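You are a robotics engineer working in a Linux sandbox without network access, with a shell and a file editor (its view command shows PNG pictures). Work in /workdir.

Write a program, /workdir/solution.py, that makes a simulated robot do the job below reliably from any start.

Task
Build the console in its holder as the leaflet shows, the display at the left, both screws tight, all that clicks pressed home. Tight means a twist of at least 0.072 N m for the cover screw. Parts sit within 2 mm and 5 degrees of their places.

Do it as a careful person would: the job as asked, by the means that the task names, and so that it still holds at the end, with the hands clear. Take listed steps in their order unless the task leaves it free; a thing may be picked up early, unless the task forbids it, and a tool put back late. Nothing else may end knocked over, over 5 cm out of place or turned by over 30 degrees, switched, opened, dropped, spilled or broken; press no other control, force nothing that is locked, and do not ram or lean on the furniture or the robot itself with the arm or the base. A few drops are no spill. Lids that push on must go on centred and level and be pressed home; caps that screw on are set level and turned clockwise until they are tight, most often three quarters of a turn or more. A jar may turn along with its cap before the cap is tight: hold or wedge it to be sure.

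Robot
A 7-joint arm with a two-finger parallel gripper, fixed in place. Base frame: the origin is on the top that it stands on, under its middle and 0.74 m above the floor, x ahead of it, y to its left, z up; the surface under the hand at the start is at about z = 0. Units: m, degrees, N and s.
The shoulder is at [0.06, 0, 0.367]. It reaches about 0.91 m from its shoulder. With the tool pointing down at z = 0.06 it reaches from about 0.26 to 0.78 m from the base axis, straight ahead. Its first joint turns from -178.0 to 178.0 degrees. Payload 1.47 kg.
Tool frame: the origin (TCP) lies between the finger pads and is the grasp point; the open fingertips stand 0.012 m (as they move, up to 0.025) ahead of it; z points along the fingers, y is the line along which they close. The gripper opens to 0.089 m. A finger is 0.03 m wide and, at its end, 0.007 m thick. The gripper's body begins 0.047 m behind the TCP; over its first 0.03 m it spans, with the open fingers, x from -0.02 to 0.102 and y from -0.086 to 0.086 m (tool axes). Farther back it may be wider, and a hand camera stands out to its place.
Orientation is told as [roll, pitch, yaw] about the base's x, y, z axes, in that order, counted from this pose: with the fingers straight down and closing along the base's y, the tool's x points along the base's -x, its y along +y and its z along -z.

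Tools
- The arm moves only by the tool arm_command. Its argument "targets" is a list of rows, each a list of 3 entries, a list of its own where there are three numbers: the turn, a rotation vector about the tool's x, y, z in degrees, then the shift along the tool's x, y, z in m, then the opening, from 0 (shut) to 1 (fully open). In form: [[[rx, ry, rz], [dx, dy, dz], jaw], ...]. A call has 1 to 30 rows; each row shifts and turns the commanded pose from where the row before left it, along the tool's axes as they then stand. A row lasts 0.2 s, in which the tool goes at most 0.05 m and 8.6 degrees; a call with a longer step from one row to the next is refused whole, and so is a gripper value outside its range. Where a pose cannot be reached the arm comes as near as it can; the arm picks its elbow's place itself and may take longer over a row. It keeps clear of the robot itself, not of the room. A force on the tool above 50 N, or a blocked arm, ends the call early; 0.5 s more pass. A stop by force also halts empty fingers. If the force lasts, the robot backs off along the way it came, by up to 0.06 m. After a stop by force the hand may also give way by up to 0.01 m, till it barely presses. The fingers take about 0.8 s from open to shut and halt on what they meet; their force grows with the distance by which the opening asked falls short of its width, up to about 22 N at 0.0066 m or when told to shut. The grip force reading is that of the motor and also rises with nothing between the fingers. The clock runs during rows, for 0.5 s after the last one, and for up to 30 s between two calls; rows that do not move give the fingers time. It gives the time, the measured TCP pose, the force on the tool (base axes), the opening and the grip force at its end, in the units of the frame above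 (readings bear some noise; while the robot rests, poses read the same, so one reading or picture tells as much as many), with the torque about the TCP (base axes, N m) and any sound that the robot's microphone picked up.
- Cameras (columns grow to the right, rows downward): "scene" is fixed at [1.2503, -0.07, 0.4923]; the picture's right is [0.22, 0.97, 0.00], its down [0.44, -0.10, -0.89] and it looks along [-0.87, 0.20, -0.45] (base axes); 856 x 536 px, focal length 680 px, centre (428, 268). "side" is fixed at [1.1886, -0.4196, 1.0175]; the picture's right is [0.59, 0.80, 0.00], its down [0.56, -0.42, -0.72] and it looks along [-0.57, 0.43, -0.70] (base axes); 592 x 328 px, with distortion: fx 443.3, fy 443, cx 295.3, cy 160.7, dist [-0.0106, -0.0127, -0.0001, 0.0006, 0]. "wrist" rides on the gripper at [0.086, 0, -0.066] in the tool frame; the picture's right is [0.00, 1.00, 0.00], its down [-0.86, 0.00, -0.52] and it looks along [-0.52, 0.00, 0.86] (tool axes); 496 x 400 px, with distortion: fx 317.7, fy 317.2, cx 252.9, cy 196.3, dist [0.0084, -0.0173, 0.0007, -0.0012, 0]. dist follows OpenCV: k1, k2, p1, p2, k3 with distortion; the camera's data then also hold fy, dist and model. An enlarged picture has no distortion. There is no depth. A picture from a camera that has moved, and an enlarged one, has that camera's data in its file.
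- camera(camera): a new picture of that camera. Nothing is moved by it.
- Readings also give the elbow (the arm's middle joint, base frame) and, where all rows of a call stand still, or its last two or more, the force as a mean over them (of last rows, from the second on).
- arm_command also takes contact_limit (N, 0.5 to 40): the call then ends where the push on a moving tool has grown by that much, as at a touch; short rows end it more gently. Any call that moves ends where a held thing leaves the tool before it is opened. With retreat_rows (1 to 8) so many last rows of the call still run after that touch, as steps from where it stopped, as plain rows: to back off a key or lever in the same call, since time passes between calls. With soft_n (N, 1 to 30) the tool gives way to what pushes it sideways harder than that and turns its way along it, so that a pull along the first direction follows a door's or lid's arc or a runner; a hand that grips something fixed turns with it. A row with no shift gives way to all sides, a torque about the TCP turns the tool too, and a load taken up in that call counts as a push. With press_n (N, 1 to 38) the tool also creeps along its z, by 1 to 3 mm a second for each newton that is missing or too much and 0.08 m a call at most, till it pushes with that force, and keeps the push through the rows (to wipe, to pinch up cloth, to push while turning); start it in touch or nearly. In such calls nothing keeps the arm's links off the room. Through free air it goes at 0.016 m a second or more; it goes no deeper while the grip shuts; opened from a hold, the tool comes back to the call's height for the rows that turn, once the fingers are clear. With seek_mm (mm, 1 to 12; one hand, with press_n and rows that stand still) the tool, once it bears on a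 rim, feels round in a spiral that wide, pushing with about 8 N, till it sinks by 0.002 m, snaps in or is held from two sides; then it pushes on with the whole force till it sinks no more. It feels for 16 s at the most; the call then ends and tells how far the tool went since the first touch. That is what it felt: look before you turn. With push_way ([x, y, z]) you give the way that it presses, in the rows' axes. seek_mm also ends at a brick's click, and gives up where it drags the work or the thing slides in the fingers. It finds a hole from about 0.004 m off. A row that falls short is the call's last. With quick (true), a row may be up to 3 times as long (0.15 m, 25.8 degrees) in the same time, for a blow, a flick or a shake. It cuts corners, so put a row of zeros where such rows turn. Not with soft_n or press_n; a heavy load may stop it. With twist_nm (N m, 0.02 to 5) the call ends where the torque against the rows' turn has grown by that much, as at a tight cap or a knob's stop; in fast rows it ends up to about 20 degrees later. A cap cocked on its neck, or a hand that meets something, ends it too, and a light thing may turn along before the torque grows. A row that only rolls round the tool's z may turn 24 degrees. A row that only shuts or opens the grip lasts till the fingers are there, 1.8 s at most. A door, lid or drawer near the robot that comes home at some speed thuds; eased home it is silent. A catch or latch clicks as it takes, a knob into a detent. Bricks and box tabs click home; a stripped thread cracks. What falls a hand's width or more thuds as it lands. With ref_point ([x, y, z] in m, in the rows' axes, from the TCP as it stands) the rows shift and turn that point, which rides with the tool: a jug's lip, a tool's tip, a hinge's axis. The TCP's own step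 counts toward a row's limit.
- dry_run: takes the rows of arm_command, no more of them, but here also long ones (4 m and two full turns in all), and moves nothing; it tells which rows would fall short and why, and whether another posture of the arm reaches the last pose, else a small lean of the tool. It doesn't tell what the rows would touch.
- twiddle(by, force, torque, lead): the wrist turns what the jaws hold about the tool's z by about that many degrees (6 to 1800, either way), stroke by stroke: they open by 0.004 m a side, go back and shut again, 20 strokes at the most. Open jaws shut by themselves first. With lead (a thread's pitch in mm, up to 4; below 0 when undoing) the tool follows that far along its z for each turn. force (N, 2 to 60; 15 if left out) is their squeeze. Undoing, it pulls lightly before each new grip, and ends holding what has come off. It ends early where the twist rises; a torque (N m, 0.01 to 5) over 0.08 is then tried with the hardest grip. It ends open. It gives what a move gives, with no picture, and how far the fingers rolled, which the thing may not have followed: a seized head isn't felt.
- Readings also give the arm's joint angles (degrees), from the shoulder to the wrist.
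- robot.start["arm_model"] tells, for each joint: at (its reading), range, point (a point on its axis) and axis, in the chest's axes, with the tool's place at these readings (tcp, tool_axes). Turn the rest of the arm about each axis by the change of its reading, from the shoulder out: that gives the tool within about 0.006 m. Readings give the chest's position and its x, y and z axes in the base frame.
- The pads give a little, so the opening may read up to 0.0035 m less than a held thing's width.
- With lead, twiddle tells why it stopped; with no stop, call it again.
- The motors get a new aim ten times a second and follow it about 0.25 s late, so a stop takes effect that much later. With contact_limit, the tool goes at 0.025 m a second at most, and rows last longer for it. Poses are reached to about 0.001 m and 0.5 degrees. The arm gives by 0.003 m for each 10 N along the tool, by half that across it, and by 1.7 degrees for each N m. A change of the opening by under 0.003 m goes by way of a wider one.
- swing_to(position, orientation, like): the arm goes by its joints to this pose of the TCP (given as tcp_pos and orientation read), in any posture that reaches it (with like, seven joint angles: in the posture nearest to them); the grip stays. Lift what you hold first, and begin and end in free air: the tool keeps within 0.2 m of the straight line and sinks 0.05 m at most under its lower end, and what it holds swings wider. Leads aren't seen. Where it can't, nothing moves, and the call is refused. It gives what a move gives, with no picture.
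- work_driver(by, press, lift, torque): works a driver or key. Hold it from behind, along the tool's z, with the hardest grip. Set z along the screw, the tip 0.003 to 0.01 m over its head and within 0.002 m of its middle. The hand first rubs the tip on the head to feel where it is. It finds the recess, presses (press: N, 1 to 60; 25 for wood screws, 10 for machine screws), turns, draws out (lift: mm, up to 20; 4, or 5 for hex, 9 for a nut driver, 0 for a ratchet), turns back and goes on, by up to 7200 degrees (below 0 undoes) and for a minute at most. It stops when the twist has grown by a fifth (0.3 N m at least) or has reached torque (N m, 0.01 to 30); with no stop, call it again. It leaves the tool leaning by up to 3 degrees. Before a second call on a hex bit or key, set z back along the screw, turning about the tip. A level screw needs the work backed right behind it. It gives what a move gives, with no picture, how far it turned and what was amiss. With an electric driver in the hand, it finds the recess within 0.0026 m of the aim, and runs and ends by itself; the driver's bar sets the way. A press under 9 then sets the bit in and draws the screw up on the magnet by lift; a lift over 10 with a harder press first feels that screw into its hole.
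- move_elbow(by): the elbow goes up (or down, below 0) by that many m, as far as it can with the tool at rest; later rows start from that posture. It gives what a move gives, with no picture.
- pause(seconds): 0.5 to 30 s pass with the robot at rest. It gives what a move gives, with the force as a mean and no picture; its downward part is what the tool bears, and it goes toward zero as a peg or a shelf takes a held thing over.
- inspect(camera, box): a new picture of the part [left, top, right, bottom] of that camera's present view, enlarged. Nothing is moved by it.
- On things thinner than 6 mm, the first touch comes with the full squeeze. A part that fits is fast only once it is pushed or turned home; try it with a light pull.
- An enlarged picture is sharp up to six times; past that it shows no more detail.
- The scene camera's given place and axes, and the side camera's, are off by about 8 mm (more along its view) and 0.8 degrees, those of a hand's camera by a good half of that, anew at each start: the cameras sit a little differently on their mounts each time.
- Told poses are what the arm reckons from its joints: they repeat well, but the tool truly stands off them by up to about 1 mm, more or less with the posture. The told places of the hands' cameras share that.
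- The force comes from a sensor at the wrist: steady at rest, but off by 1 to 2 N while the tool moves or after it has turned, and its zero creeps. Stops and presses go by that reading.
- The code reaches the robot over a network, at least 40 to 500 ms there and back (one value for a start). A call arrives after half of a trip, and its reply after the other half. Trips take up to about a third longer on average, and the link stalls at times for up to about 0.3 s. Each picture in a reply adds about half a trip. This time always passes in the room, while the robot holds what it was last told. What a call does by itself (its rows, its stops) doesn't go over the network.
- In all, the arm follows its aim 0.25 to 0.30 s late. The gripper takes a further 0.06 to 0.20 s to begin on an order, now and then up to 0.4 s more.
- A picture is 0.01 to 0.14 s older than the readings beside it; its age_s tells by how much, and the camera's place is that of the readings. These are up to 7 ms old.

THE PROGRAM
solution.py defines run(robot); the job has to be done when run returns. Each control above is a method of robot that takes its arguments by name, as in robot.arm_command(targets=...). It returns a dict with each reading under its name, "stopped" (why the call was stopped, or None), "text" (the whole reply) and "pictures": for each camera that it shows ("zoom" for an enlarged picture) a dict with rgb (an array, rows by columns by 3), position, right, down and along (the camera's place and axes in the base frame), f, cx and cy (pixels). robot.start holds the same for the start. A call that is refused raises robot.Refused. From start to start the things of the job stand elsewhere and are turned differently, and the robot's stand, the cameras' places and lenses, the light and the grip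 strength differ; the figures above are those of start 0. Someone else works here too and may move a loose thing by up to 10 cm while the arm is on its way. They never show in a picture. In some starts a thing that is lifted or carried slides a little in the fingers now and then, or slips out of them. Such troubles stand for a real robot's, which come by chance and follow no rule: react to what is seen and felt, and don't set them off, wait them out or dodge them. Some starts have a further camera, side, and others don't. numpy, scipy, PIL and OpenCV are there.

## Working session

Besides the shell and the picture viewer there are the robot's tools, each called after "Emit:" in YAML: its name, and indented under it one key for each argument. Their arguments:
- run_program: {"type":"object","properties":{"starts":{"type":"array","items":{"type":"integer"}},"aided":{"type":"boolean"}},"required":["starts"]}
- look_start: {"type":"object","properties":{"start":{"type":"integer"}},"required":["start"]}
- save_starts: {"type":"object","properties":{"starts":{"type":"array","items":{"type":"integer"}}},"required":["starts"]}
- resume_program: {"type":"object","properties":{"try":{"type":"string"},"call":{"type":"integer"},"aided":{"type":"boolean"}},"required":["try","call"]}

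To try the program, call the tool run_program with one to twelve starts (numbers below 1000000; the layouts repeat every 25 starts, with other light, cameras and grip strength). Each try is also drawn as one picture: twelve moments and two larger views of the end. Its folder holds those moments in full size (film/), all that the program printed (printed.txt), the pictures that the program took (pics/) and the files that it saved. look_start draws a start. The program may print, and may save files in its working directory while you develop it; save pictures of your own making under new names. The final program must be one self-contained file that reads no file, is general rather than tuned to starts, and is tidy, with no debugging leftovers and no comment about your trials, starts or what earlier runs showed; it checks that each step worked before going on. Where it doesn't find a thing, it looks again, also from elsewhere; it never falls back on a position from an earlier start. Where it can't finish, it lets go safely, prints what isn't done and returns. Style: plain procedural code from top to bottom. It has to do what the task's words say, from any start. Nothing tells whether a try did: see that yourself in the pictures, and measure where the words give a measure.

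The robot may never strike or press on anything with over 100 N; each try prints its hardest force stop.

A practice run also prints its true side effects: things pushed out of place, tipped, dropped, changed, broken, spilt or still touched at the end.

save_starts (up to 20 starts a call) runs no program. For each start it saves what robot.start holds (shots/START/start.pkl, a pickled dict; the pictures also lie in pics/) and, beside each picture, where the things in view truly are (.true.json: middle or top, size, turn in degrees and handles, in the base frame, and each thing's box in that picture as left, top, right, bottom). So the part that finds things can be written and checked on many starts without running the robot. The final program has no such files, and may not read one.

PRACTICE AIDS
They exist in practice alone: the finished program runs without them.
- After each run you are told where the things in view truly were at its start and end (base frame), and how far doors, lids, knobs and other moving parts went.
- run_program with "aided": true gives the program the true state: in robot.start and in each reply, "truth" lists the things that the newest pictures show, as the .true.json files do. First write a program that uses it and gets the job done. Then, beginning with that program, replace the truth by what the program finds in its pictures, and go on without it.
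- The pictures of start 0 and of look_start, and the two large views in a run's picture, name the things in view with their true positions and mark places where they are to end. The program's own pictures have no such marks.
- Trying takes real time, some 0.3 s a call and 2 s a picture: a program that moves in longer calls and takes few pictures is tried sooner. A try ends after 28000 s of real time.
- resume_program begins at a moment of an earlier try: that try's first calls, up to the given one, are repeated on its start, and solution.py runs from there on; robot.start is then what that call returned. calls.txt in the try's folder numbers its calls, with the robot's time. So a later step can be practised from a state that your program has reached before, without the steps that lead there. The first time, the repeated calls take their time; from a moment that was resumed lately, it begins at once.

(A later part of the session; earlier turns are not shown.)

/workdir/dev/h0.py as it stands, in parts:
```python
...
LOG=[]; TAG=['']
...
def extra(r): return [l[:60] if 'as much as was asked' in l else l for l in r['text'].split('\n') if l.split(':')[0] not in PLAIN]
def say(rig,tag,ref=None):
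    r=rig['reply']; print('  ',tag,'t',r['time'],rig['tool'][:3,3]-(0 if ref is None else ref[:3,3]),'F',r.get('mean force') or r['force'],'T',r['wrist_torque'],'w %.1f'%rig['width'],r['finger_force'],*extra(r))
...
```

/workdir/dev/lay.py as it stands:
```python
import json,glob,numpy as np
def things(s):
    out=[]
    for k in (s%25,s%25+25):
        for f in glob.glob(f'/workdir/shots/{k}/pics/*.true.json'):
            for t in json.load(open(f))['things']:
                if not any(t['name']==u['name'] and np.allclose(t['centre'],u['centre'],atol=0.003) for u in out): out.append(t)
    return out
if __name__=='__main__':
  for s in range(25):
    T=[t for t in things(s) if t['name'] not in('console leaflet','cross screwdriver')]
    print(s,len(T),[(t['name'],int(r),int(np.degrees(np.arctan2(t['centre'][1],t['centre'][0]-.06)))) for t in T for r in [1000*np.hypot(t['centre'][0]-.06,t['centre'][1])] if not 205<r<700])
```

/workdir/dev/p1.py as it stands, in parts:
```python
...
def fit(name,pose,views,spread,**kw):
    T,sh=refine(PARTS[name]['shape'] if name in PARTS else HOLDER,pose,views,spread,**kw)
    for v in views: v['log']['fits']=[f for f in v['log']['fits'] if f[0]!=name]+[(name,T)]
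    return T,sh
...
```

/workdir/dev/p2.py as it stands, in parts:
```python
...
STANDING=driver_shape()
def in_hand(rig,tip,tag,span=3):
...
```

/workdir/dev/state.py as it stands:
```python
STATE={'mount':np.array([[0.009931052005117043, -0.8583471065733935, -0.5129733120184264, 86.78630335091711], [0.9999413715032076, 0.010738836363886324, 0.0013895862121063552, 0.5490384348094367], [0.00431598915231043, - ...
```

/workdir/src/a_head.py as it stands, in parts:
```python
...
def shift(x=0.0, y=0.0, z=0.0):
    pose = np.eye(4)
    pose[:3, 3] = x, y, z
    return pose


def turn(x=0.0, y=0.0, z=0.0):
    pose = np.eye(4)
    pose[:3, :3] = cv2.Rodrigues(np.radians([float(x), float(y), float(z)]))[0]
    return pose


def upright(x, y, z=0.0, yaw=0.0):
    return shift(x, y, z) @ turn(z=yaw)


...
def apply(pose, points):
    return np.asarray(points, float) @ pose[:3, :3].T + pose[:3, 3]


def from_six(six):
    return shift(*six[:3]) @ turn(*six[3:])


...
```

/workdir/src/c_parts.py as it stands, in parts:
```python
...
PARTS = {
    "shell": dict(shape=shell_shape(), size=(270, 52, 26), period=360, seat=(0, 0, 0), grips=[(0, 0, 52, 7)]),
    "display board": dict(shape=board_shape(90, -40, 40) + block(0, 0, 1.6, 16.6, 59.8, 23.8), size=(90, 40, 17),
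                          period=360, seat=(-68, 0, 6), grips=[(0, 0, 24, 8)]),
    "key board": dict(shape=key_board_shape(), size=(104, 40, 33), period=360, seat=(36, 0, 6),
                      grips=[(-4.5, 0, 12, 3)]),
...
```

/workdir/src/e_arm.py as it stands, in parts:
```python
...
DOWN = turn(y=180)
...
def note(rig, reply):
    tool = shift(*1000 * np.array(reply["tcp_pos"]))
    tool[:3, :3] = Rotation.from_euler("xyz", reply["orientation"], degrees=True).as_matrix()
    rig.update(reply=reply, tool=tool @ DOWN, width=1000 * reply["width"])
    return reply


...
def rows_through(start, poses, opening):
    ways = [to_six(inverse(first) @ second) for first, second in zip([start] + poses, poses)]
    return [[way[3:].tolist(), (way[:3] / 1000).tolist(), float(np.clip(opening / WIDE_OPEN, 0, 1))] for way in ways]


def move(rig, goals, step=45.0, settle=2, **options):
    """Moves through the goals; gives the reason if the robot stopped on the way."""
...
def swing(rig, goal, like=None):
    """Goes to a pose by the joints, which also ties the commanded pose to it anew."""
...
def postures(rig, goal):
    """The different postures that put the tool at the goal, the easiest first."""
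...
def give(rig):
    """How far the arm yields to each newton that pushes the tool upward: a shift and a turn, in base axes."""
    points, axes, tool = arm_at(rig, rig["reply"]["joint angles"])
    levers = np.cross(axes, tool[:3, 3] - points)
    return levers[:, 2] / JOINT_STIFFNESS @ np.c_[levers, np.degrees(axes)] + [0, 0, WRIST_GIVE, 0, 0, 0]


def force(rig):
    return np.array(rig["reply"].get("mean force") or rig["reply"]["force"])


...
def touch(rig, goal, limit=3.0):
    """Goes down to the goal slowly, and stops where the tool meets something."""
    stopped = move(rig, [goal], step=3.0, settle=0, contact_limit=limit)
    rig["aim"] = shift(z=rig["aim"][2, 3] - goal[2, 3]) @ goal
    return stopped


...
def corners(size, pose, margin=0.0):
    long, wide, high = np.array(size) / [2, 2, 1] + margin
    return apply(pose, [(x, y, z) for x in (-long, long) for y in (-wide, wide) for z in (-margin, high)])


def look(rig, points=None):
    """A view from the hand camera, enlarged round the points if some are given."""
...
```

Emit:
resume_program:
  try: "019_start12"
  call: 349

```text
start 12: the program ran to its end; ended at 645 s after 35 calls; force stops 0; side effects: cs driver is still touched; picture: runs/020_start12/film.png
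truly, at the start (base frame, m): console shell middle [0.265, 0.412, 0.013], turned 1.0 degrees; display board middle [0.313, 0.076, 0.008], turned -65.0 degrees; key board middle [-0.031, 0.256, 0.017], turned -104.0 degrees; console cover middle [0.586, 0.377, 0.013], turned 3.0 degrees; green button middle [0.668, 0.206, 0.011], turned -65.0 degrees; yellow button middle [0.477, 0.085, 0.011], turned -32.0 degrees; red button middle [0.494, 0.173, 0.011], turned -150.0 degrees; cover screw middle [0.525, 0.137, 0.009], turned 84.0 degrees; cover screw middle [0.616, 0.148, 0.009], turned -4.0 degrees; beeper middle [0.12, 0.35, 0.008], turned 32.0 degrees; display window middle [0.199, 0.277, 0.005], turned -102.0 degrees; speed knob middle [0.442, 0.127, 0.008], turned -131.0 degrees; safety tag middle [0.61, 0.215, 0.012], turned -148.0 degrees; console leaflet middle [0.349, 0.61, 0.133], turned 1.0 degrees
truly, at the end (base frame, m): console shell middle [0.42, 0.25, 0.021], turned 0.0 degrees; display board middle [0.353, 0.249, 0.023], turned 0.0 degrees; key board middle [0.456, 0.249, 0.032], turned 0.0 degrees; console cover middle [0.42, 0.249, 0.03], turned 0.0 degrees; green button middle [0.42, 0.249, 0.033], turned -91.0 degrees; yellow button middle [0.411, 0.085, 0.011], turned -65.0 degrees; red button middle [0.462, 0.249, 0.033], turned -165.0 degrees; cover screw middle [0.296, 0.25, 0.032], turned 61.0 degrees; cover screw middle [0.544, 0.25, 0.035], turned 122.0 degrees; display window middle [0.199, 0.277, 0.005], turned -102.0 degrees; speed knob middle [0.442, 0.127, 0.008], turned -131.0 degrees; safety tag middle [0.61, 0.215, 0.012], turned -148.0 degrees; cross screwdriver middle [0.541, 0.25, 0.165], turned -152.0 degrees; console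 leaflet middle [0.349, 0.61, 0.133], turned 1.0 degrees
first tip [ -1.62  -0.25 175.94] grip [-0.22 -0.03 10.94] world z 84.3 share 0.85
   left screw t 431.9 [ 0.08 -0.49 -0.44] F [-0.08, -0.15, -1.06] T [0.07, 0.01, 0.0] w 31.5 22.7
[51.9, -15.3, -5.4, 150.8, -2.1, 44.6, 28.0]
   work t 494.8 [-3.32 -1.89 -6.14] F [-0.1, -0.4, -0.8] T [0.07, 0.0, -0.01] w 31.5 22.8 turned: 859.0
[22.6, -15.7, 25.1, 150.5, 7.5, 45.5, 133.6] [0.1, 1.9, 87.8] ['stopped', 'text', 'turned', 'pictures']
   work t 549.3 [-3.12 -1.89 -9.14] F [-0.1, -0.2, -1.2] T [0.02, 0.02, -0.02] w 31.5 23.1 turned: 1091.0
[16.4, -16.4, 31.5, 150.9, 10.1, 44.7, 115.9] [0.2, 1.8, 103.6] ['stopped', 'text', 'turned', 'pictures']
   work t 568.8 [ -1.32  -0.79 -13.84] F [-0.2, 0.0, 0.2] T [0.0, 0.0, -0.01] w 31.5 23.3 turned: 211.0 stopped: the twist has grown
[34.2, -15.6, 12.7, 154.0, 6.0, 39.2, -20.4] [0.2, 2.2, -117.7] ['stopped', 'text', 'turned', 'pictures']
after tip [ -6.77  -0.88 176.53] grip [-1.66 -0.16 11.61] world z 56.6 share 0.81
   right screw t 576.5 [ 0.2  -0.38  0.08] F [-0.08, -0.12, -1.09] T [0.03, -0.02, -0.01] w 31.5 23.6
[22.6, 21.3, 4.9, 106.2, -2.0, 52.6, 8.3]
   work t 641.9 [-7.8  -1.28 -9.32] F [0.1, -0.1, -0.6] T [0.08, 0.01, 0.0] w 31.5 23.2 turned: 222.0 stopped: the bit has found no recess
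[43.2, 23.4, -17.4, 105.4, 6.9, 55.0, 151.8] [0.0, 2.9, 51.2] ['stopped', 'text', 'turned', 'pictures']
after tip [-14.52   1.19 178.5 ] grip [-4.14 -0.23 13.84] world z 59.0 share 0.76
```

```bash
cd /workdir && head -8 runs/020*/printed.txt; python dev/v2.py 020 . 6 .65
```

```text
first tip [ -1.62  -0.25 175.94] grip [-0.22 -0.03 10.94] world z 84.3 share 0.85
   left screw t 431.9 [ 0.08 -0.49 -0.44] F [-0.08, -0.15, -1.06] T [0.07, 0.01, 0.0] w 31.5 22.7
[51.9, -15.3, -5.4, 150.8, -2.1, 44.6, 28.0]
   work t 494.8 [-3.32 -1.89 -6.14] F [-0.1, -0.4, -0.8] T [0.07, 0.0, -0.01] w 31.5 22.8 turned: 859.0
[22.6, -15.7, 25.1, 150.5, 7.5, 45.5, 133.6] [0.1, 1.9, 87.8] ['stopped', 'text', 'turned', 'pictures']
   work t 549.3 [-3.12 -1.89 -9.14] F [-0.1, -0.2, -1.2] T [0.02, 0.02, -0.02] w 31.5 23.1 turned: 1091.0
[16.4, -16.4, 31.5, 150.9, 10.1, 44.7, 115.9] [0.2, 1.8, 103.6] ['stopped', 'text', 'turned', 'pictures']
   work t 568.8 [ -1.32  -0.79 -13.84] F [-0.2, 0.0, 0.2] T [0.0, 0.0, -0.01] w 31.5 23.3 turned: 211.0 stopped: the twist has grown
21
```

View /workdir/view/m1.jpg

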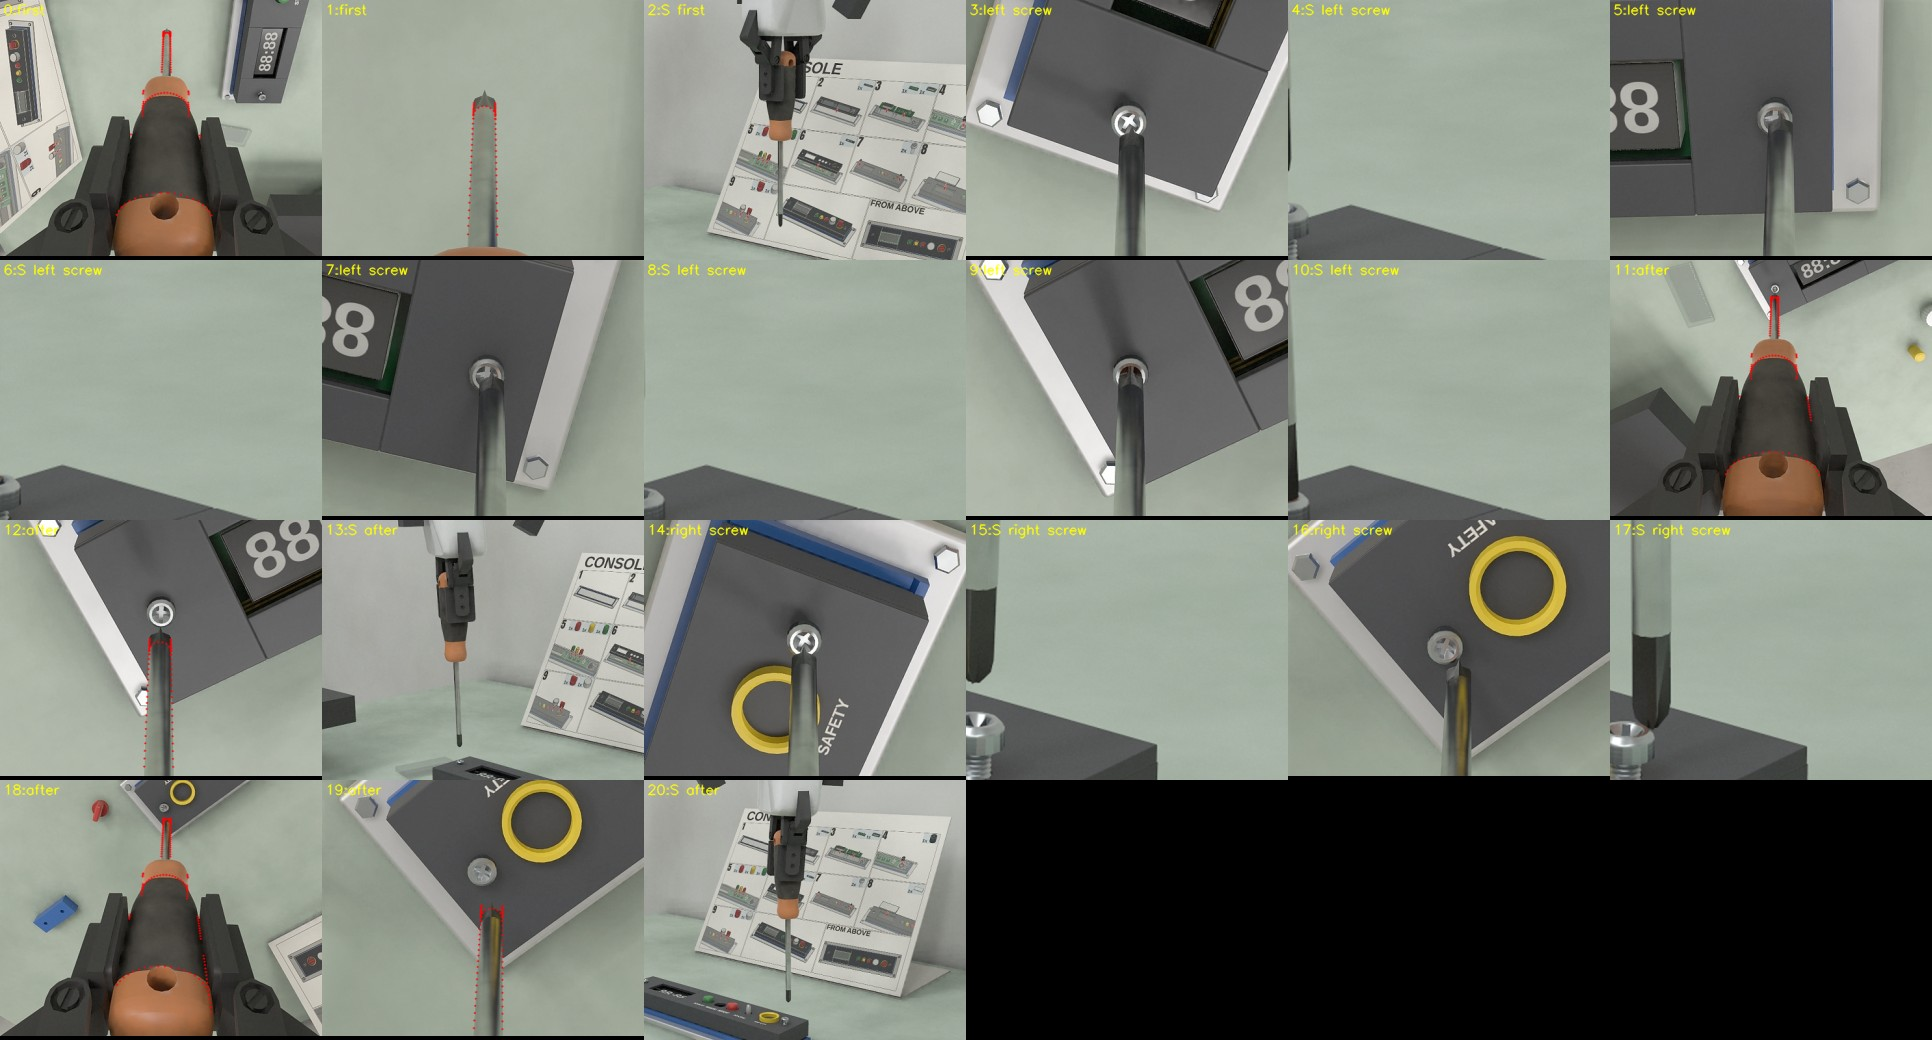

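```bash
cd /workdir && sed -i '/^def job/,$d' dev/p2.py; cat >> dev/p2.py <<'E'
def job(rig):
    rig.update(STATE); rig['opening']=0
    tip=in_hand(rig,shift(-1.8,-.3,177)@turn(x=180),'first',0)
    for name in('right screw',):
        P=rig['built'][name]; b=np.degrees(np.arctan2(P[1,3],P[0,3]-60)); top=P[2,3]+17.5
        A=lambda roll,z:upright(*P[:2,3],top+176+z,b+roll+180)@DOWN
        G=A(140,5); q=postures(rig,G)[0]; swing(rig,shift(z=50)@G,q); move(rig,[G]); z=0
        for i in range(9):
            TAG[0]=name; v=look(rig,corners((9,9,20),shift(z=10)@P,8)); tip=in_hand(rig,tip,'tip',0); LOG.pop(); LOG.pop(); LOG.pop()
            P2,sh=fit(name,shift(z=-.6*i)@P,[v],(1,1,.01,.01,.01,.01),reach=1.2,others=[(STANDING,rig['tool']@tip)]); off=(P2-rig['tool']@tip)[:2,3]; print('  screw',(P2-P)[:2,3],'%.2f'%sh,'off',off)
            G=shift(*off)@rig['aim']; move(rig,[G],settle=1); touch(rig,shift(z=-11)@G,2.5); z=rig['tool'][2,3]-top-176; say(rig,'touch',A(0,0))
            swing(rig,A(140,z)); z-=1.3; move(rig,[A(140,z)]); say(rig,'press',A(0,0)); TAG[0]='in'; look(rig,corners((9,9,20),shift(z=10)@P,8))
            for k in range(3):
                r=note(rig,rig['robot'].arm_command(targets=[[[0,0,a],[0,0,.0008*a/360],0] for a in[3,6]+[9]*8+[6,3]],twist_nm=0.1)); rig['aim']=rig['tool'] if r['stopped'] else rig['aim']@shift(z=.2)@turn(z=90)
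                say(rig,'turn %.0f'%r['joint angles'][6],A(0,0))
                if r['stopped']: break
                if force(rig)[2]<0.5: move(rig,[shift(z=-1.2)@rig['aim']],settle=1); say(rig,'more',A(0,0))
            z=rig['tool'][2,3]-top-176
            if r['stopped']: break
            move(rig,[shift(z=8)@rig['aim']],settle=0); swing(rig,A(140,z+7),q); move(rig,[rig['aim']],settle=0)
        for k in range(8):
            move(rig,[shift(z=-.8*(k<2))@rig['aim']@turn(z=2)]); say(rig,'creep %.1f'%rig['reply']['joint angles'][6],A(0,0))
        move(rig,[shift(z=20)@rig['tool']],step=8); tip=in_hand(rig,tip,'after',1.5)
E
python dev/mk.py 12 p1 state p2 >/dev/null
```

```text
(no output)
```

Emit:
resume_program:
  try: "019_start12"
  call: 349

```text
start 12: the program ran to its end; ended at 667 s after 169 calls; force stops 0; side effects: cs driver is still touched; picture: runs/021_start12/film.png
truly, at the start (base frame, m): console shell middle [0.265, 0.412, 0.013], turned 1.0 degrees; display board middle [0.313, 0.076, 0.008], turned -65.0 degrees; key board middle [-0.031, 0.256, 0.017], turned -104.0 degrees; console cover middle [0.586, 0.377, 0.013], turned 3.0 degrees; green button middle [0.668, 0.206, 0.011], turned -65.0 degrees; yellow button middle [0.477, 0.085, 0.011], turned -32.0 degrees; red button middle [0.494, 0.173, 0.011], turned -150.0 degrees; cover screw middle [0.525, 0.137, 0.009], turned 84.0 degrees; cover screw middle [0.616, 0.148, 0.009], turned -4.0 degrees; beeper middle [0.12, 0.35, 0.008], turned 32.0 degrees; display window middle [0.199, 0.277, 0.005], turned -102.0 degrees; speed knob middle [0.442, 0.127, 0.008], turned -131.0 degrees; safety tag middle [0.61, 0.215, 0.012], turned -148.0 degrees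; console leaflet middle [0.349, 0.61, 0.133], turned 1.0 degrees
truly, at the end (base frame, m): console shell middle [0.419, 0.25, 0.021], turned 0.0 degrees; display board middle [0.351, 0.249, 0.023], turned 0.0 degrees; key board middle [0.455, 0.249, 0.032], turned 0.0 degrees; console cover middle [0.419, 0.249, 0.03], turned 0.0 degrees; green button middle [0.419, 0.249, 0.033], turned -90.0 degrees; yellow button middle [0.411, 0.085, 0.011], turned -65.0 degrees; red button middle [0.461, 0.249, 0.033], turned -165.0 degrees; cover screw middle [0.295, 0.25, 0.037], turned 75.0 degrees; cover screw middle [0.543, 0.25, 0.035], turned 139.0 degrees; display window middle [0.199, 0.277, 0.005], turned -102.0 degrees; speed knob middle [0.442, 0.127, 0.008], turned -131.0 degrees; safety tag middle [0.61, 0.215, 0.012], turned -148.0 degrees; cross screwdriver middle [0.541, 0.251, 0.169], turned 148.0 degrees; console leaflet middle [0.349, 0.61, 0.133], turned 1.0 degrees
0.48 off [ 3.97 -0.55]
   touch t 606.8 [ 4.15 -0.39 -1.49] F [0.1, -0.2, 0.4] T [0.03, 0.01, 0.01] w 31.5 23.0 stopped in row 3: the force on the tool changed by as much a
   press t 608.9 [ 0.15  0.01 -2.79] F [0.56, -0.02, -0.32] T [0.02, -0.09, 0.0] w 31.5 23.0
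   turn -54 t 612.1 [-0.25  0.41 -3.09] F [-0.3, 0.4, -1.2] T [-0.05, -0.09, -0.01] w 31.5 22.7
   more t 613.2 [-0.15  0.01 -3.49] F [0.1, 0.0, 0.6] T [-0.08, -0.09, -0.01] w 31.5 23.4
   turn 30 t 616.5 [ 0.05 -0.29 -3.69] F [0.5, 0.8, -0.9] T [0.08, -0.08, -0.02] w 31.5 23.2
   more t 617.5 [ 0.45  0.41 -4.69] F [0.4, 0.7, -0.1] T [0.08, -0.08, -0.01] w 31.5 22.8
   turn 114 t 620.6 [ 0.15  0.31 -4.79] F [0.3, 1.6, -0.2] T [0.33, -0.12, 0.02] w 31.5 22.8
   more t 621.6 [ 0.45  0.61 -4.89] F [0.4, 0.9, 2.5] T [0.18, -0.04, 0.01] w 31.5 22.6
tip tip [  1.95   0.12 178.4 ] grip [-4.47 -0.13 13.53] world z 43.6 share 0.76
  screw [ 0.46 -0.03] 0.40 off [2.52 0.03]
   touch t 632.7 [ 1.85  0.61 -3.19] F [-0.5, 0.3, -0.4] T [0.07, 0.04, 0.01] w 31.5 22.6 stopped in row 4: the force on the tool changed by as much a
   press t 635.0 [ 0.75  0.11 -3.49] F [0.45, 0.46, 1.0] T [0.12, -0.07, 0.0] w 31.5 22.4
   turn -54 t 638.2 [ 0.05  0.61 -4.49] F [0.4, 1.5, 0.1] T [0.12, -0.15, 0.0] w 31.5 22.6
   more t 639.3 [-0.05  0.21 -4.49] F [0.8, 1.3, 1.7] T [0.09, -0.19, 0.0] w 31.5 23.0
   turn 31 t 642.6 [ 0.15  0.31 -4.79] F [-0.1, 0.6, 3.2] T [0.08, -0.08, 0.01] w 31.5 22.6
   turn 114 t 645.6 [ 0.55  0.51 -4.89] F [1.0, 0.6, 0.1] T [0.22, -0.13, 0.01] w 31.5 22.3
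   more t 646.7 [ 0.35  0.21 -4.99] F [1.1, 0.8, 2.3] T [0.21, -0.15, 0.01] w 31.5 22.2
   creep -137.3 t 655.7 [0.15 0.01 0.71] F [0.43, -0.14, -0.61] T [0.03, 0.05, 0.02] w 31.5 22.4
   creep -136.5 t 656.9 [0.15 0.01 0.51] F [0.38, -0.5, -0.56] T [0.08, 0.06, 0.02] w 31.5 22.3
   creep -134.3 t 658.2 [ 0.15 -0.09 -0.09] F [0.28, -0.39, -0.55] T [0.05, 0.07, 0.01] w 31.5 23.1
   creep -132.7 t 659.5 [ 0.15 -0.09  0.31] F [0.35, -0.27, -0.63] T [0.06, 0.05, 0.02] w 31.5 22.9
   creep -130.8 t 660.7 [ 0.15 -0.09  0.11] F [0.34, -0.31, -0.58] T [0.05, 0.05, 0.01] w 31.5 22.8
   creep -128.6 t 662.0 [ 0.15  0.01 -0.29] F [0.19, -0.31, -0.46] T [0.06, 0.03, 0.01] w 31.5 23.2
   creep -126.7 t 663.3 [0.15 0.11 0.71] F [0.18, -0.31, -0.62] T [0.06, 0.01, 0.01] w 31.5 22.9
   creep -125.1 t 664.5 [-0.05  0.11  0.21] F [0.19, -0.4, -0.62] T [0.1, 0.05, 0.02] w 31.5 22.2
after tip [ -0.3    0.08 174.79] grip [-1.08 -0.03  9.79] world z 65.8 share 0.81
```

```bash
cd /workdir && head -52 runs/021*/printed.txt | cut -c1-135; python dev/v2.py 021 'screw|in' 6 .65
```

```text
first tip [ -1.06  -0.25 174.46] grip [ 0.38 -0.01  9.47] world z 85.7 share 0.84
tip tip [ -1.79  -0.25 176.48] grip [-0.82 -0.09 11.48] world z 48.5 share 0.77
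  screw [0.48 0.04] 0.39 off [-1.59  0.84]
   touch t 436.9 [-1.25  1.11 -2.09] F [-0.1, -0.1, 0.3] T [-0.01, -0.05, 0.0] w 31.5 23.1 stopped in row 4: the force on the tool chan
   press t 439.0 [-0.25  0.31 -2.19] F [-1.15, 0.66, 2.11] T [0.13, 0.12, -0.01] w 31.5 23.7
   turn -52 t 442.3 [ 0.65  0.11 -2.29] F [0.5, 1.0, 2.7] T [0.09, -0.16, -0.02] w 31.5 22.7
   turn 34 t 445.3 [ 0.25 -0.29 -2.49] F [0.1, 0.3, 3.4] T [0.06, -0.01, 0.01] w 31.5 23.0
   turn 119 t 448.4 [-0.05  0.21 -2.69] F [-0.2, 0.2, 3.1] T [0.1, -0.01, 0.02] w 31.5 22.4
tip tip [ -0.08  -0.28 175.79] grip [-0.21 -0.04 10.79] world z 48.6 share 0.81
  screw [0.42 0.18] 0.37 off [-0.39  0.84]
   touch t 459.4 [-0.75  0.71  0.11] F [0.4, 0.1, -0.5] T [0.01, -0.06, 0.0] w 31.5 23.2 stopped in row 3: the force on the tool change
   press t 461.6 [ 0.05  0.21 -0.29] F [-0.63, 0.13, 1.53] T [0.04, 0.02, 0.0] w 31.5 22.9
   turn -54 t 464.8 [ 0.45  0.21 -1.49] F [0.4, 0.4, -0.3] T [0.04, -0.08, -0.01] w 31.5 22.8
   more t 466.1 [ 0.45  0.21 -1.49] F [0.1, 0.4, 2.0] T [0.04, -0.05, -0.01] w 31.5 23.1
   turn 31 t 469.2 [ 0.45  0.61 -2.39] F [0.8, 0.7, 0.4] T [0.04, -0.13, 0.0] w 31.5 22.9
   more t 470.3 [ 0.25  0.21 -2.39] F [1.0, 1.0, 1.9] T [0.13, -0.15, 0.0] w 31.5 23.0
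   turn 114 t 473.7 [-0.05  0.31 -2.59] F [0.8, 1.8, 1.1] T [0.33, -0.07, 0.03] w 31.5 23.2
tip tip [  0.28   0.08 175.92] grip [-0.47 -0.04 10.92] world z 48.8 share 0.81
  screw [-0.    0.22] 0.39 off [0.23 0.57]
   touch t 484.8 [ 0.85  0.61 -1.69] F [0.4, 0.1, 0.2] T [0.03, -0.05, 0.0] w 31.5 23.0 stopped in row 4: the force on the tool changed
   press t 486.9 [ 0.65  0.41 -1.69] F [0.44, 0.36, 1.89] T [0.06, -0.07, 0.0] w 31.5 23.1
   turn -54 t 490.2 [ 0.25 -0.39 -2.89] F [-0.1, 0.1, 0.3] T [-0.01, -0.05, -0.01] w 31.5 23.2
   more t 491.2 [ 0.35  0.01 -2.99] F [-0.2, 0.1, 2.6] T [-0.06, 0.03, 0.0] w 31.5 23.2
   turn 31 t 494.3 [ 0.05  0.41 -2.79] F [0.3, 0.7, 2.3] T [0.08, -0.12, 0.01] w 31.5 23.2
   turn 114 t 497.3 [ 0.15  0.31 -2.99] F [1.6, 0.9, 2.4] T [0.18, -0.14, 0.01] w 31.5 22.9
tip tip [  0.97   0.2  175.77] grip [-0.49 -0.08 10.77] world z 48.7 share 0.81
  screw [0.13 0.3 ] 0.43 off [ 0.58 -0.01]
   touch t 508.4 [ 1.25 -0.19 -1.89] F [0.3, -0.2, 0.2] T [0.03, -0.07, 0.0] w 31.5 22.5 stopped in row 4: the force on the tool change
   press t 510.5 [ 0.75 -0.09 -1.89] F [0.9, -0.14, 1.76] T [-0.02, -0.14, 0.01] w 31.5 23.0
   turn -53 t 513.8 [ 0.25 -0.49 -2.89] F [0.1, -0.1, 0.3] T [-0.01, -0.03, -0.01] w 31.5 23.0
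   more t 514.9 [ 0.25 -0.19 -2.89] F [-0.3, -0.1, 2.3] T [-0.02, 0.01, -0.02] w 31.5 22.9
   turn 32 t 517.9 [ 0.35  0.51 -3.19] F [-0.1, -0.4, 3.2] T [-0.04, -0.03, 0.0] w 31.5 23.1
   turn 116 t 521.0 [ 0.75 -0.29 -3.09] F [1.5, 0.7, 2.4] T [0.26, -0.18, 0.01] w 31.5 22.9
tip tip [ -0.59   2.24 175.97] grip [-1.85 -0.23 11.  ] world z 48.2 share 0.70
  screw [0.41 0.13] 0.36 off [-0.05 -2.17]
   touch t 532.0 [ 0.05 -2.29 -0.69] F [0.0, -0.1, 0.2] T [0.02, 0.01, 0.01] w 31.9 23.5 stopped in row 4: the force on the tool change
   press t 534.1 [-0.35  0.01 -0.59] F [-0.18, -0.3, 2.16] T [-0.04, -0.03, 0.0] w 31.9 22.6
   turn -53 t 537.4 [ 0.15  0.31 -1.49] F [-0.1, 0.1, -0.6] T [-0.03, -0.02, -0.02] w 31.5 22.8
   more t 538.5 [-0.15  0.21 -3.29] F [-0.4, 0.0, -1.0] T [-0.03, 0.0, -0.01] w 31.5 23.1
   turn 32 t 541.6 [ 0.35  0.41 -2.79] F [0.1, 2.0, -0.6] T [0.23, -0.01, 0.01] w 31.5 22.9
   more t 542.8 [-0.25  0.71 -3.49] F [0.5, 2.3, 0.3] T [0.36, -0.11, 0.01] w 31.5 23.0
   turn 116 t 545.9 [ 0.15 -0.09 -3.89] F [0.1, 0.1, 0.1] T [0.1, -0.02, 0.01] w 31.5 22.7
   more t 546.9 [ 0.05  0.31 -4.09] F [-0.2, -0.2, 2.4] T [0.0, 0.02, 0.01] w 31.5 23.2
tip tip [  2.26   1.51 175.32] grip [-1.26 -0.21 10.37] world z 48.2 share 0.80
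  screw [0.5  0.28] 0.44 off [ 2.81 -1.74]
   touch t 558.2 [ 3.65 -1.49 -2.89] F [0.4, 0.1, 0.1] T [0.06, -0.07, 0.0] w 31.5 23.8 stopped in row 4: the force on the tool changed
   press t 560.3 [ 0.45 -0.39 -2.69] F [1.55, -0.13, 1.6] T [-0.08, -0.29, 0.01] w 31.5 23.2
   turn -54 t 563.6 [-0.15  0.11 -3.99] F [-0.1, 0.1, 0.3] T [-0.01, -0.05, -0.01] w 31.5 22.8
   more t 564.6 [ 0.05  0.11 -3.99] F [-0.7, -0.2, 2.5] T [-0.01, -0.03, -0.01] w 31.5 22.7
   turn 31 t 567.7 [ 0.15  1.01 -4.19] F [0.1, 1.0, 2.8] T [0.18, 0.05, 0.0] w 31.5 22.3
   turn 114 t 570.8 [ 0.45  0.61 -4.39] F [0.6, 1.0, 3.0] T [0.16, -0.12, 0.02] w 31.5 22.5
tip tip [  2.94   0.16 178.34] grip [-4.44 -0.07 13.5 ] world z 44.8 share 0.73
18
```

View /workdir/view/m1.jpg

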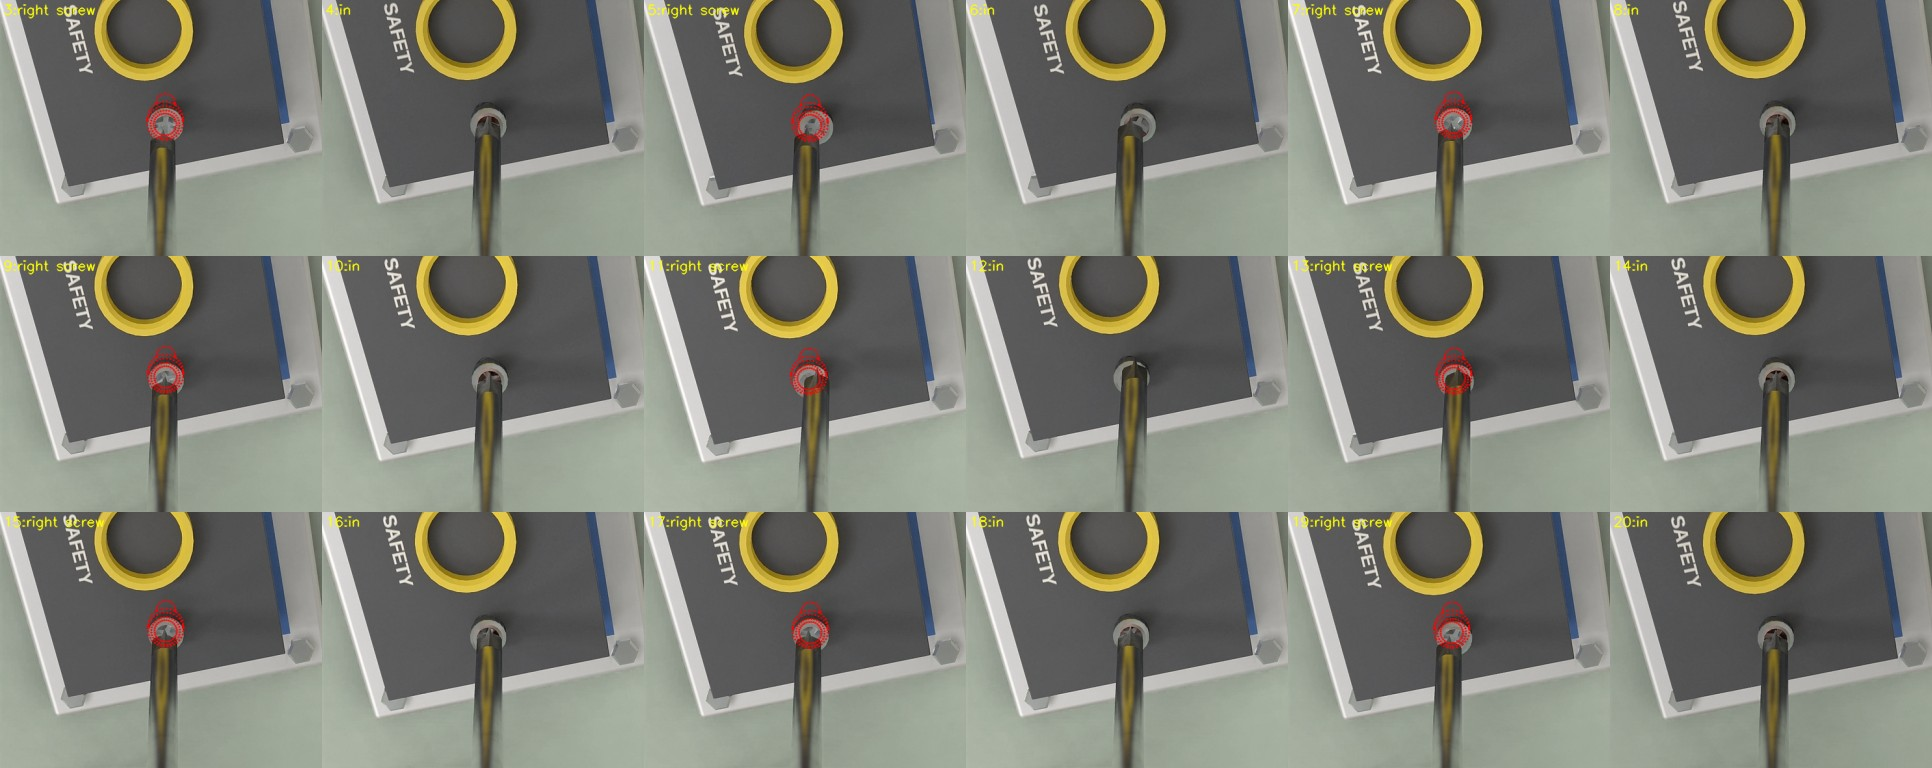

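```bash
cd /workdir && sed -i '/^def job/,$d' dev/p2.py; cat >> dev/p2.py <<'E'
def job(rig):
    rig.update(STATE); rig['opening']=0
    tip=in_hand(rig,shift(-1.8,-.3,176)@turn(x=180),'first',0)
    for name in('right screw','left screw'):
        P=rig['built']['cover']@shift(PARTS[name]['seat'][0],0,11); b=np.degrees(np.arctan2(P[1,3],P[0,3]-60)); top=P[2,3]+17.5; c=P[:2,3].copy()
        A=lambda roll,z:upright(*c,top+176+z,b+roll+180)@DOWN
        def tell(tag): r=rig['reply']; print('  ',tag,r['time'],apply(rig['tool'],[0,0,176])-[*P[:2,3],top],force(rig)-tare,r['wrist_torque'],r['stopped'] and r['stopped'][:12],*[l for l in extra(r) if 'heard' in l])
        def pressed(T,f): return shift(*T[:3,3])@from_six(-give(rig)*(f-np.array([2,2,0,2,2,2])))@shift(*-T[:3,3])@T
        G=A(140,5); q=postures(rig,G)[0]; swing(rig,shift(z=50)@G,q); move(rig,[G]); z=0
        for i in range(10):
            tare=force(rig)
            TAG[0]=name; v=look(rig,corners((9,9,20),shift(z=10)@P,8)); tip=in_hand(rig,tip,'tip',0); LOG.pop(); LOG.pop(); LOG.pop()
            off=c-(rig['tool']@tip)[:2,3]
            G=shift(*off)@rig['aim']; move(rig,[G],settle=1); touch(rig,shift(z=-11)@G,2.5); z=rig['tool'][2,3]-top-176; tell('touch')
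            swing(rig,A(140,z)); roll=140
            for a in(90,180):
                f=8 if a==90 else min(10,16-(force(rig)-tare)[2])
                poses=[pressed(A(roll-t,z-t*.8/360),f) for t in np.r_[0,np.linspace(3,a-3,a//12+1),a,a]]; roll-=a
                r=note(rig,rig['robot'].arm_command(targets=rows_through(rig['aim'],poses,0),twist_nm=0.11)); rig['aim']=rig['tool'] if r['stopped'] else poses[-1]
                tell('turn %.0f'%r['joint angles'][6]); z-=.2
                if r['stopped']: break
            z=rig['tool'][2,3]-top-176
            if r['stopped']: break
            move(rig,[A(roll,z+6)],settle=0); swing(rig,A(140,z+6),q); move(rig,[rig['aim']],settle=1)
        if r['stopped']:
          T=rig['tool']
          for k in range(7):
            move(rig,[pressed(T@turn(z=2*k),8)]); tell('creep %.1f'%rig['reply']['joint angles'][6])
        move(rig,[shift(z=20)@rig['tool']],step=8); tip=in_hand(rig,tip,'after',1.5)
E
python dev/mk.py 12 p1 state p2 >/dev/null
```

```text
(no output)
```

Emit:
resume_program:
  try: "019_start12"
  call: 349

```text
start 12: the program ran to its end; ended at 633 s after 143 calls; force stops 0; side effects: cs driver is still touched; picture: runs/022_start12/film.png
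truly, at the start (base frame, m): console shell middle [0.265, 0.412, 0.013], turned 1.0 degrees; display board middle [0.313, 0.076, 0.008], turned -65.0 degrees; key board middle [-0.031, 0.256, 0.017], turned -104.0 degrees; console cover middle [0.586, 0.377, 0.013], turned 3.0 degrees; green button middle [0.668, 0.206, 0.011], turned -65.0 degrees; yellow button middle [0.477, 0.085, 0.011], turned -32.0 degrees; red button middle [0.494, 0.173, 0.011], turned -150.0 degrees; cover screw middle [0.525, 0.137, 0.009], turned 84.0 degrees; cover screw middle [0.616, 0.148, 0.009], turned -4.0 degrees; beeper middle [0.12, 0.35, 0.008], turned 32.0 degrees; display window middle [0.199, 0.277, 0.005], turned -102.0 degrees; speed knob middle [0.442, 0.127, 0.008], turned -131.0 degrees; safety tag middle [0.61, 0.215, 0.012], turned -148.0 degrees; console leaflet middle [0.349, 0.61, 0.133], turned 1.0 degrees
truly, at the end (base frame, m): console shell middle [0.419, 0.25, 0.021], turned 0.0 degrees; display board middle [0.351, 0.249, 0.023], turned 0.0 degrees; key board middle [0.455, 0.249, 0.032], turned 0.0 degrees; console cover middle [0.419, 0.249, 0.03], turned 0.0 degrees; green button middle [0.419, 0.249, 0.033], turned -90.0 degrees; yellow button middle [0.411, 0.085, 0.011], turned -65.0 degrees; red button middle [0.461, 0.249, 0.033], turned -165.0 degrees; cover screw middle [0.295, 0.25, 0.032], turned -80.0 degrees; cover screw middle [0.543, 0.25, 0.037], turned -129.0 degrees; display window middle [0.199, 0.277, 0.005], turned -102.0 degrees; speed knob middle [0.442, 0.127, 0.008], turned -131.0 degrees; safety tag middle [0.61, 0.215, 0.012], turned -148.0 degrees; cross screwdriver middle [0.295, 0.252, 0.161], turned 102.0 degrees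; console leaflet middle [0.349, 0.61, 0.133], turned 1.0 degrees
0.17  0.97 -3.82] [0.05 0.3  1.27] [0.01, -0.01, 0.0] stopped in r
   turn -53 523.1 [ 0.34  0.26 -3.82] [-0.45  0.8   8.07] [0.02, 0.0, 0.0] None
   turn 119 527.7 [ 0.21  0.66 -4.22] [-0.45  0.8   7.87] [0.11, -0.02, 0.01] None
tip tip [ -0.05  -0.46 175.82] grip [-0.52  0.02 10.82] world z 46.2 share 0.80
   touch 539.3 [ 0.03  0.89 -4.22] [-0.26  0.41  0.82] [0.0, 0.01, 0.01] stopped in r
   turn -53 543.1 [ 0.21  0.6  -4.22] [-0.06  0.61  7.92] [-0.02, -0.12, -0.02] None
   turn 118 547.5 [-0.03  1.07 -4.72] [-0.66 -0.19  8.62] [-0.06, 0.08, 0.01] None
tip tip [ -0.03  -0.46 175.96] grip [-0.66  0.01 10.96] world z 45.1 share 0.80
   touch 558.8 [ 0.08  1.   -4.92] [0.   0.59 1.23] [0.02, -0.05, 0.0] stopped in r
   turn -53 562.5 [ 0.21  0.7  -5.12] [-0.7   0.09  8.83] [-0.13, 0.06, -0.01] None
   turn 118 567.0 [-0.14  0.63 -5.42] [0.1  0.59 5.63] [0.07, -0.06, 0.0] None
tip tip [  0.15  -0.56 175.11] grip [-0.55  0.01 10.12] world z 45.5 share 0.80
   touch 578.2 [ 0.23  1.03 -5.42] [-0.08  0.68  1.01] [0.08, 0.04, 0.0] stopped in r
   turn -54 582.0 [ 0.37  0.47 -5.62] [-0.18  0.68  7.81] [-0.01, -0.11, -0.01] None
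   turn 118 586.5 [ 0.17  1.23 -6.02] [-0.68  0.88  8.11] [0.11, 0.05, 0.0] None
tip tip [ -0.27  -0.55 175.86] grip [-0.6   0.04 10.86] world z 44.3 share 0.83
   touch 598.1 [-0.3   0.89 -6.02] [-0.22  0.35  1.24] [-0.02, -0.02, 0.0] stopped in r
   turn -53 601.8 [ 0.11  0.56 -6.32] [-0.62  0.75  7.64] [0.03, -0.1, -0.01] None
   turn 120 606.3 [-0.06  0.62 -6.72] [0.08 0.15 8.24] [0.03, 0.03, 0.01] None
tip tip [ -0.37  -0.61 175.79] grip [-0.54  0.06 10.79] world z 43.2 share 0.82
   touch 617.5 [-0.59  0.8  -6.52] [-0.3   0.32  1.33] [0.02, 0.0, 0.0] stopped in r
   turn -72 620.8 [ 0.37  1.01 -7.02] [-0.4   0.62  0.93] [-0.02, -0.06, -0.01] stopped in r
   creep -71.5 622.1 [ 0.45  1.14 -7.02] [-1.13 -0.18  8.5 ] [-0.15, 0.02, -0.02] None
   creep -69.5 623.4 [ 0.46  1.03 -6.82] [-1.04 -0.18  8.24] [-0.15, 0.0, 0.0] None
   creep -67.5 624.6 [ 0.54  0.89 -6.72] [-0.92 -0.15  8.39] [-0.15, -0.01, -0.01] None
   creep -65.7 625.9 [ 0.55  0.97 -6.72] [-0.44  0.55  7.58] [-0.06, -0.07, -0.01] None
   creep -63.5 627.2 [ 0.33  1.06 -6.82] [-0.92 -0.27  8.41] [-0.15, 0.02, -0.01] None
   creep -61.8 628.5 [ 0.54  1.06 -6.82] [-0.78  1.08  7.62] [0.03, -0.01, -0.01] None
   creep -60.1 629.7 [ 0.47  1.05 -6.82] [-1.57  0.5   8.54] [-0.04, 0.1, -0.01] None
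after tip [  0.28  -0.32 175.26] grip [-1.07 -0.   10.27] world z 57.9 share 0.79
```

```bash
cd /workdir && head -n -22 runs/022*/printed.txt | cut -c1-135; python dev/v2.py 022 'screw' 6 .65
```

```text
first tip [ -1.06  -0.26 174.49] grip [ 0.33 -0.    9.5 ] world z 85.7 share 0.84
tip tip [ -1.79  -0.25 176.51] grip [-0.87 -0.11 11.51] world z 49.2 share 0.78
   touch 436.8 [-1.03  0.77 -2.24] [-0.76  0.55  1.45] [-0.01, 0.0, 0.0] stopped in r
   turn -52 440.6 [ 0.64  0.81 -2.54] [-0.66  1.45  7.55] [0.03, 0.02, -0.01] None
   turn 118 445.0 [ 0.28  0.68 -2.94] [-0.46  0.65  8.35] [0.13, 0.01, 0.0] None
tip tip [ -1.17   0.88 175.32] grip [-1.52 -0.06 10.32] world z 48.2 share 0.73
   touch 456.0 [-0.99  0.08  0.46] [-0.33  0.34  0.8 ] [-0.02, -0.02, 0.0] stopped in r
   turn -130 458.4 [ 1.21 -0.63 -2.14] [ 0.27  0.34 -0.8 ] [0.05, -0.1, -0.01] stopped in r
   creep -129.8 459.6 [ 1.47 -0.76 -2.64] [-0.3   0.63  5.45] [0.02, -0.02, 0.0] None
   creep -128.0 460.9 [ 1.37 -0.65 -2.64] [-0.47  0.5   6.19] [0.01, 0.01, 0.01] None
   creep -126.2 462.1 [ 1.49 -0.53 -2.64] [-0.74  0.31  6.3 ] [-0.03, 0.06, 0.0] None
   creep -124.1 463.4 [ 1.34 -0.62 -2.64] [0.01 0.68 5.86] [0.05, -0.08, 0.01] None
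   creep -122.1 464.7 [ 1.16 -0.8  -2.64] [0.07 0.64 5.9 ] [0.08, -0.03, 0.01] None
   creep -120.0 465.9 [ 1.19 -0.97 -2.73] [-0.1   0.7   5.78] [0.07, -0.05, 0.01] None
   creep -118.2 467.2 [ 0.97 -0.76 -2.74] [-0.98  0.18  6.48] [-0.04, 0.11, 0.0] None
after tip [  1.24   0.63 176.1 ] grip [-0.65 -0.04 11.11] world z 63.0 share 0.80
tip tip [  1.24   0.55 176.24] grip [-0.84  0.01 11.25] world z 49.3 share 0.79
   touch 477.6 [ 2.12  0.77 -1.42] [0.09 0.31 1.1 ] [0.11, -0.06, 0.0] stopped in r
   turn -52 482.1 [-0.35 -1.36 -2.72] [-0.71 -0.29  7.6 ] [-0.12, 0.07, 0.0] None
   turn 119 486.6 [-0.03  1.12 -3.11] [-0.11  0.91  6.5 ] [0.19, -0.06, 0.01] None
tip tip [  0.    -0.29 175.83] grip [-0.47  0.02 10.83] world z 48.0 share 0.83
   touch 498.7 [ 0.61  0.81 -3.02] [0.18 0.51 1.35] [0.12, -0.05, -0.01] stopped in r
   turn -52 502.5 [ 0.55  0.19 -3.22] [-0.52  0.11  6.25] [-0.08, -0.03, -0.01] None
   turn 119 507.3 [ 0.27  0.93 -3.62] [-1.12  0.31  8.45] [0.0, 0.14, 0.02] None
tip tip [  0.13  -0.34 175.86] grip [-0.55  0.03 10.86] world z 46.5 share 0.83
   touch 519.4 [ 0.17  0.97 -3.82] [0.05 0.3  1.27] [0.01, -0.01, 0.0] stopped in r
   turn -53 523.1 [ 0.34  0.26 -3.82] [-0.45  0.8   8.07] [0.02, 0.0, 0.0] None
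   turn 119 527.7 [ 0.21  0.66 -4.22] [-0.45  0.8   7.87] [0.11, -0.02, 0.01] None
tip tip [ -0.05  -0.46 175.82] grip [-0.52  0.02 10.82] world z 46.2 share 0.80
   touch 539.3 [ 0.03  0.89 -4.22] [-0.26  0.41  0.82] [0.0, 0.01, 0.01] stopped in r
   turn -53 543.1 [ 0.21  0.6  -4.22] [-0.06  0.61  7.92] [-0.02, -0.12, -0.02] None
   turn 118 547.5 [-0.03  1.07 -4.72] [-0.66 -0.19  8.62] [-0.06, 0.08, 0.01] None
tip tip [ -0.03  -0.46 175.96] grip [-0.66  0.01 10.96] world z 45.1 share 0.80
10
```

View /workdir/view/m1.jpg

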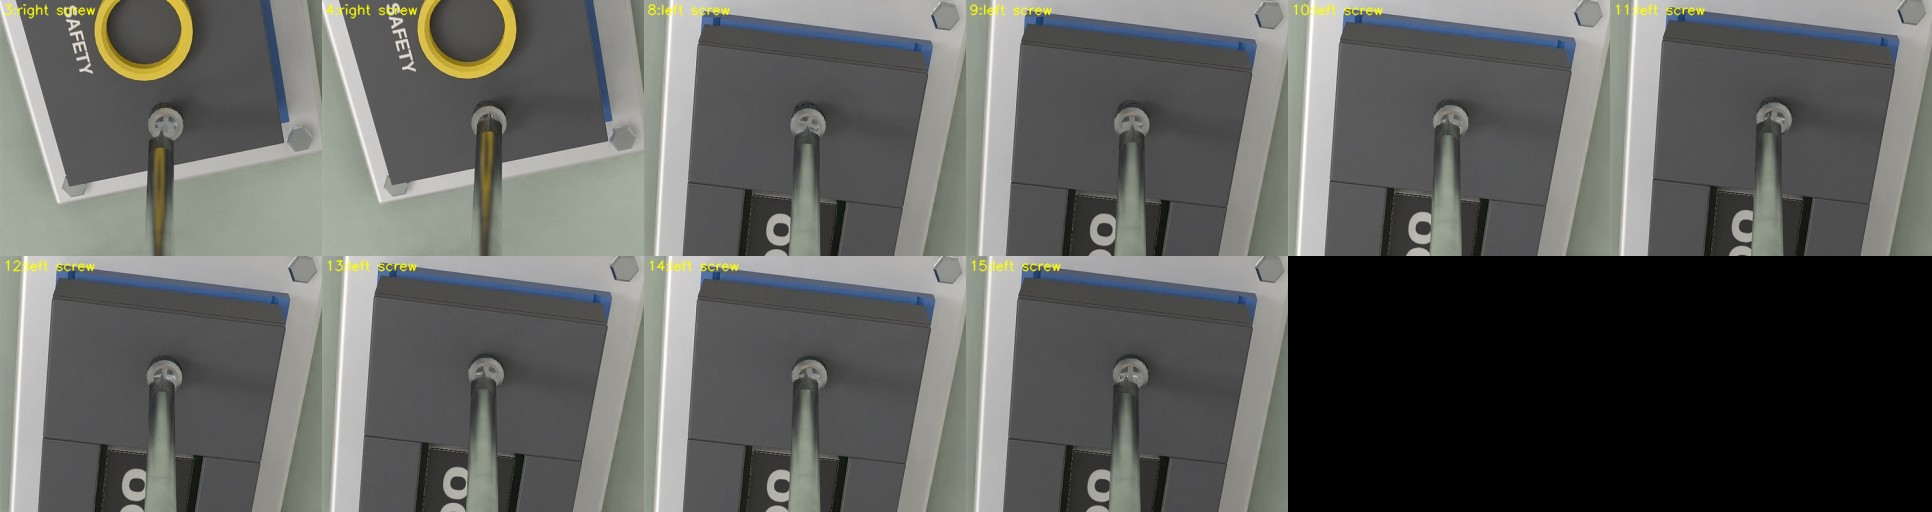

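```bash
cd /workdir && tail -14 runs/022*/calls.txt | head -5; cp dev/p2.py dev/p2c.py; sed -i '/^def job/,$d' dev/p2.py; cat >> dev/p2.py <<'E'
def job(rig):
    print(rig['reply']['text'])
E
python dev/mk.py 12 p1 state p2 >/dev/null; grep -n '620.8' runs/022*/calls.txt
```

```text
479 617.5 s arm_command
480 618.4 s swing_to
481 620.8 s arm_command
482 622.1 s arm_command
483 623.4 s arm_command
481:481 620.8 s arm_command
```

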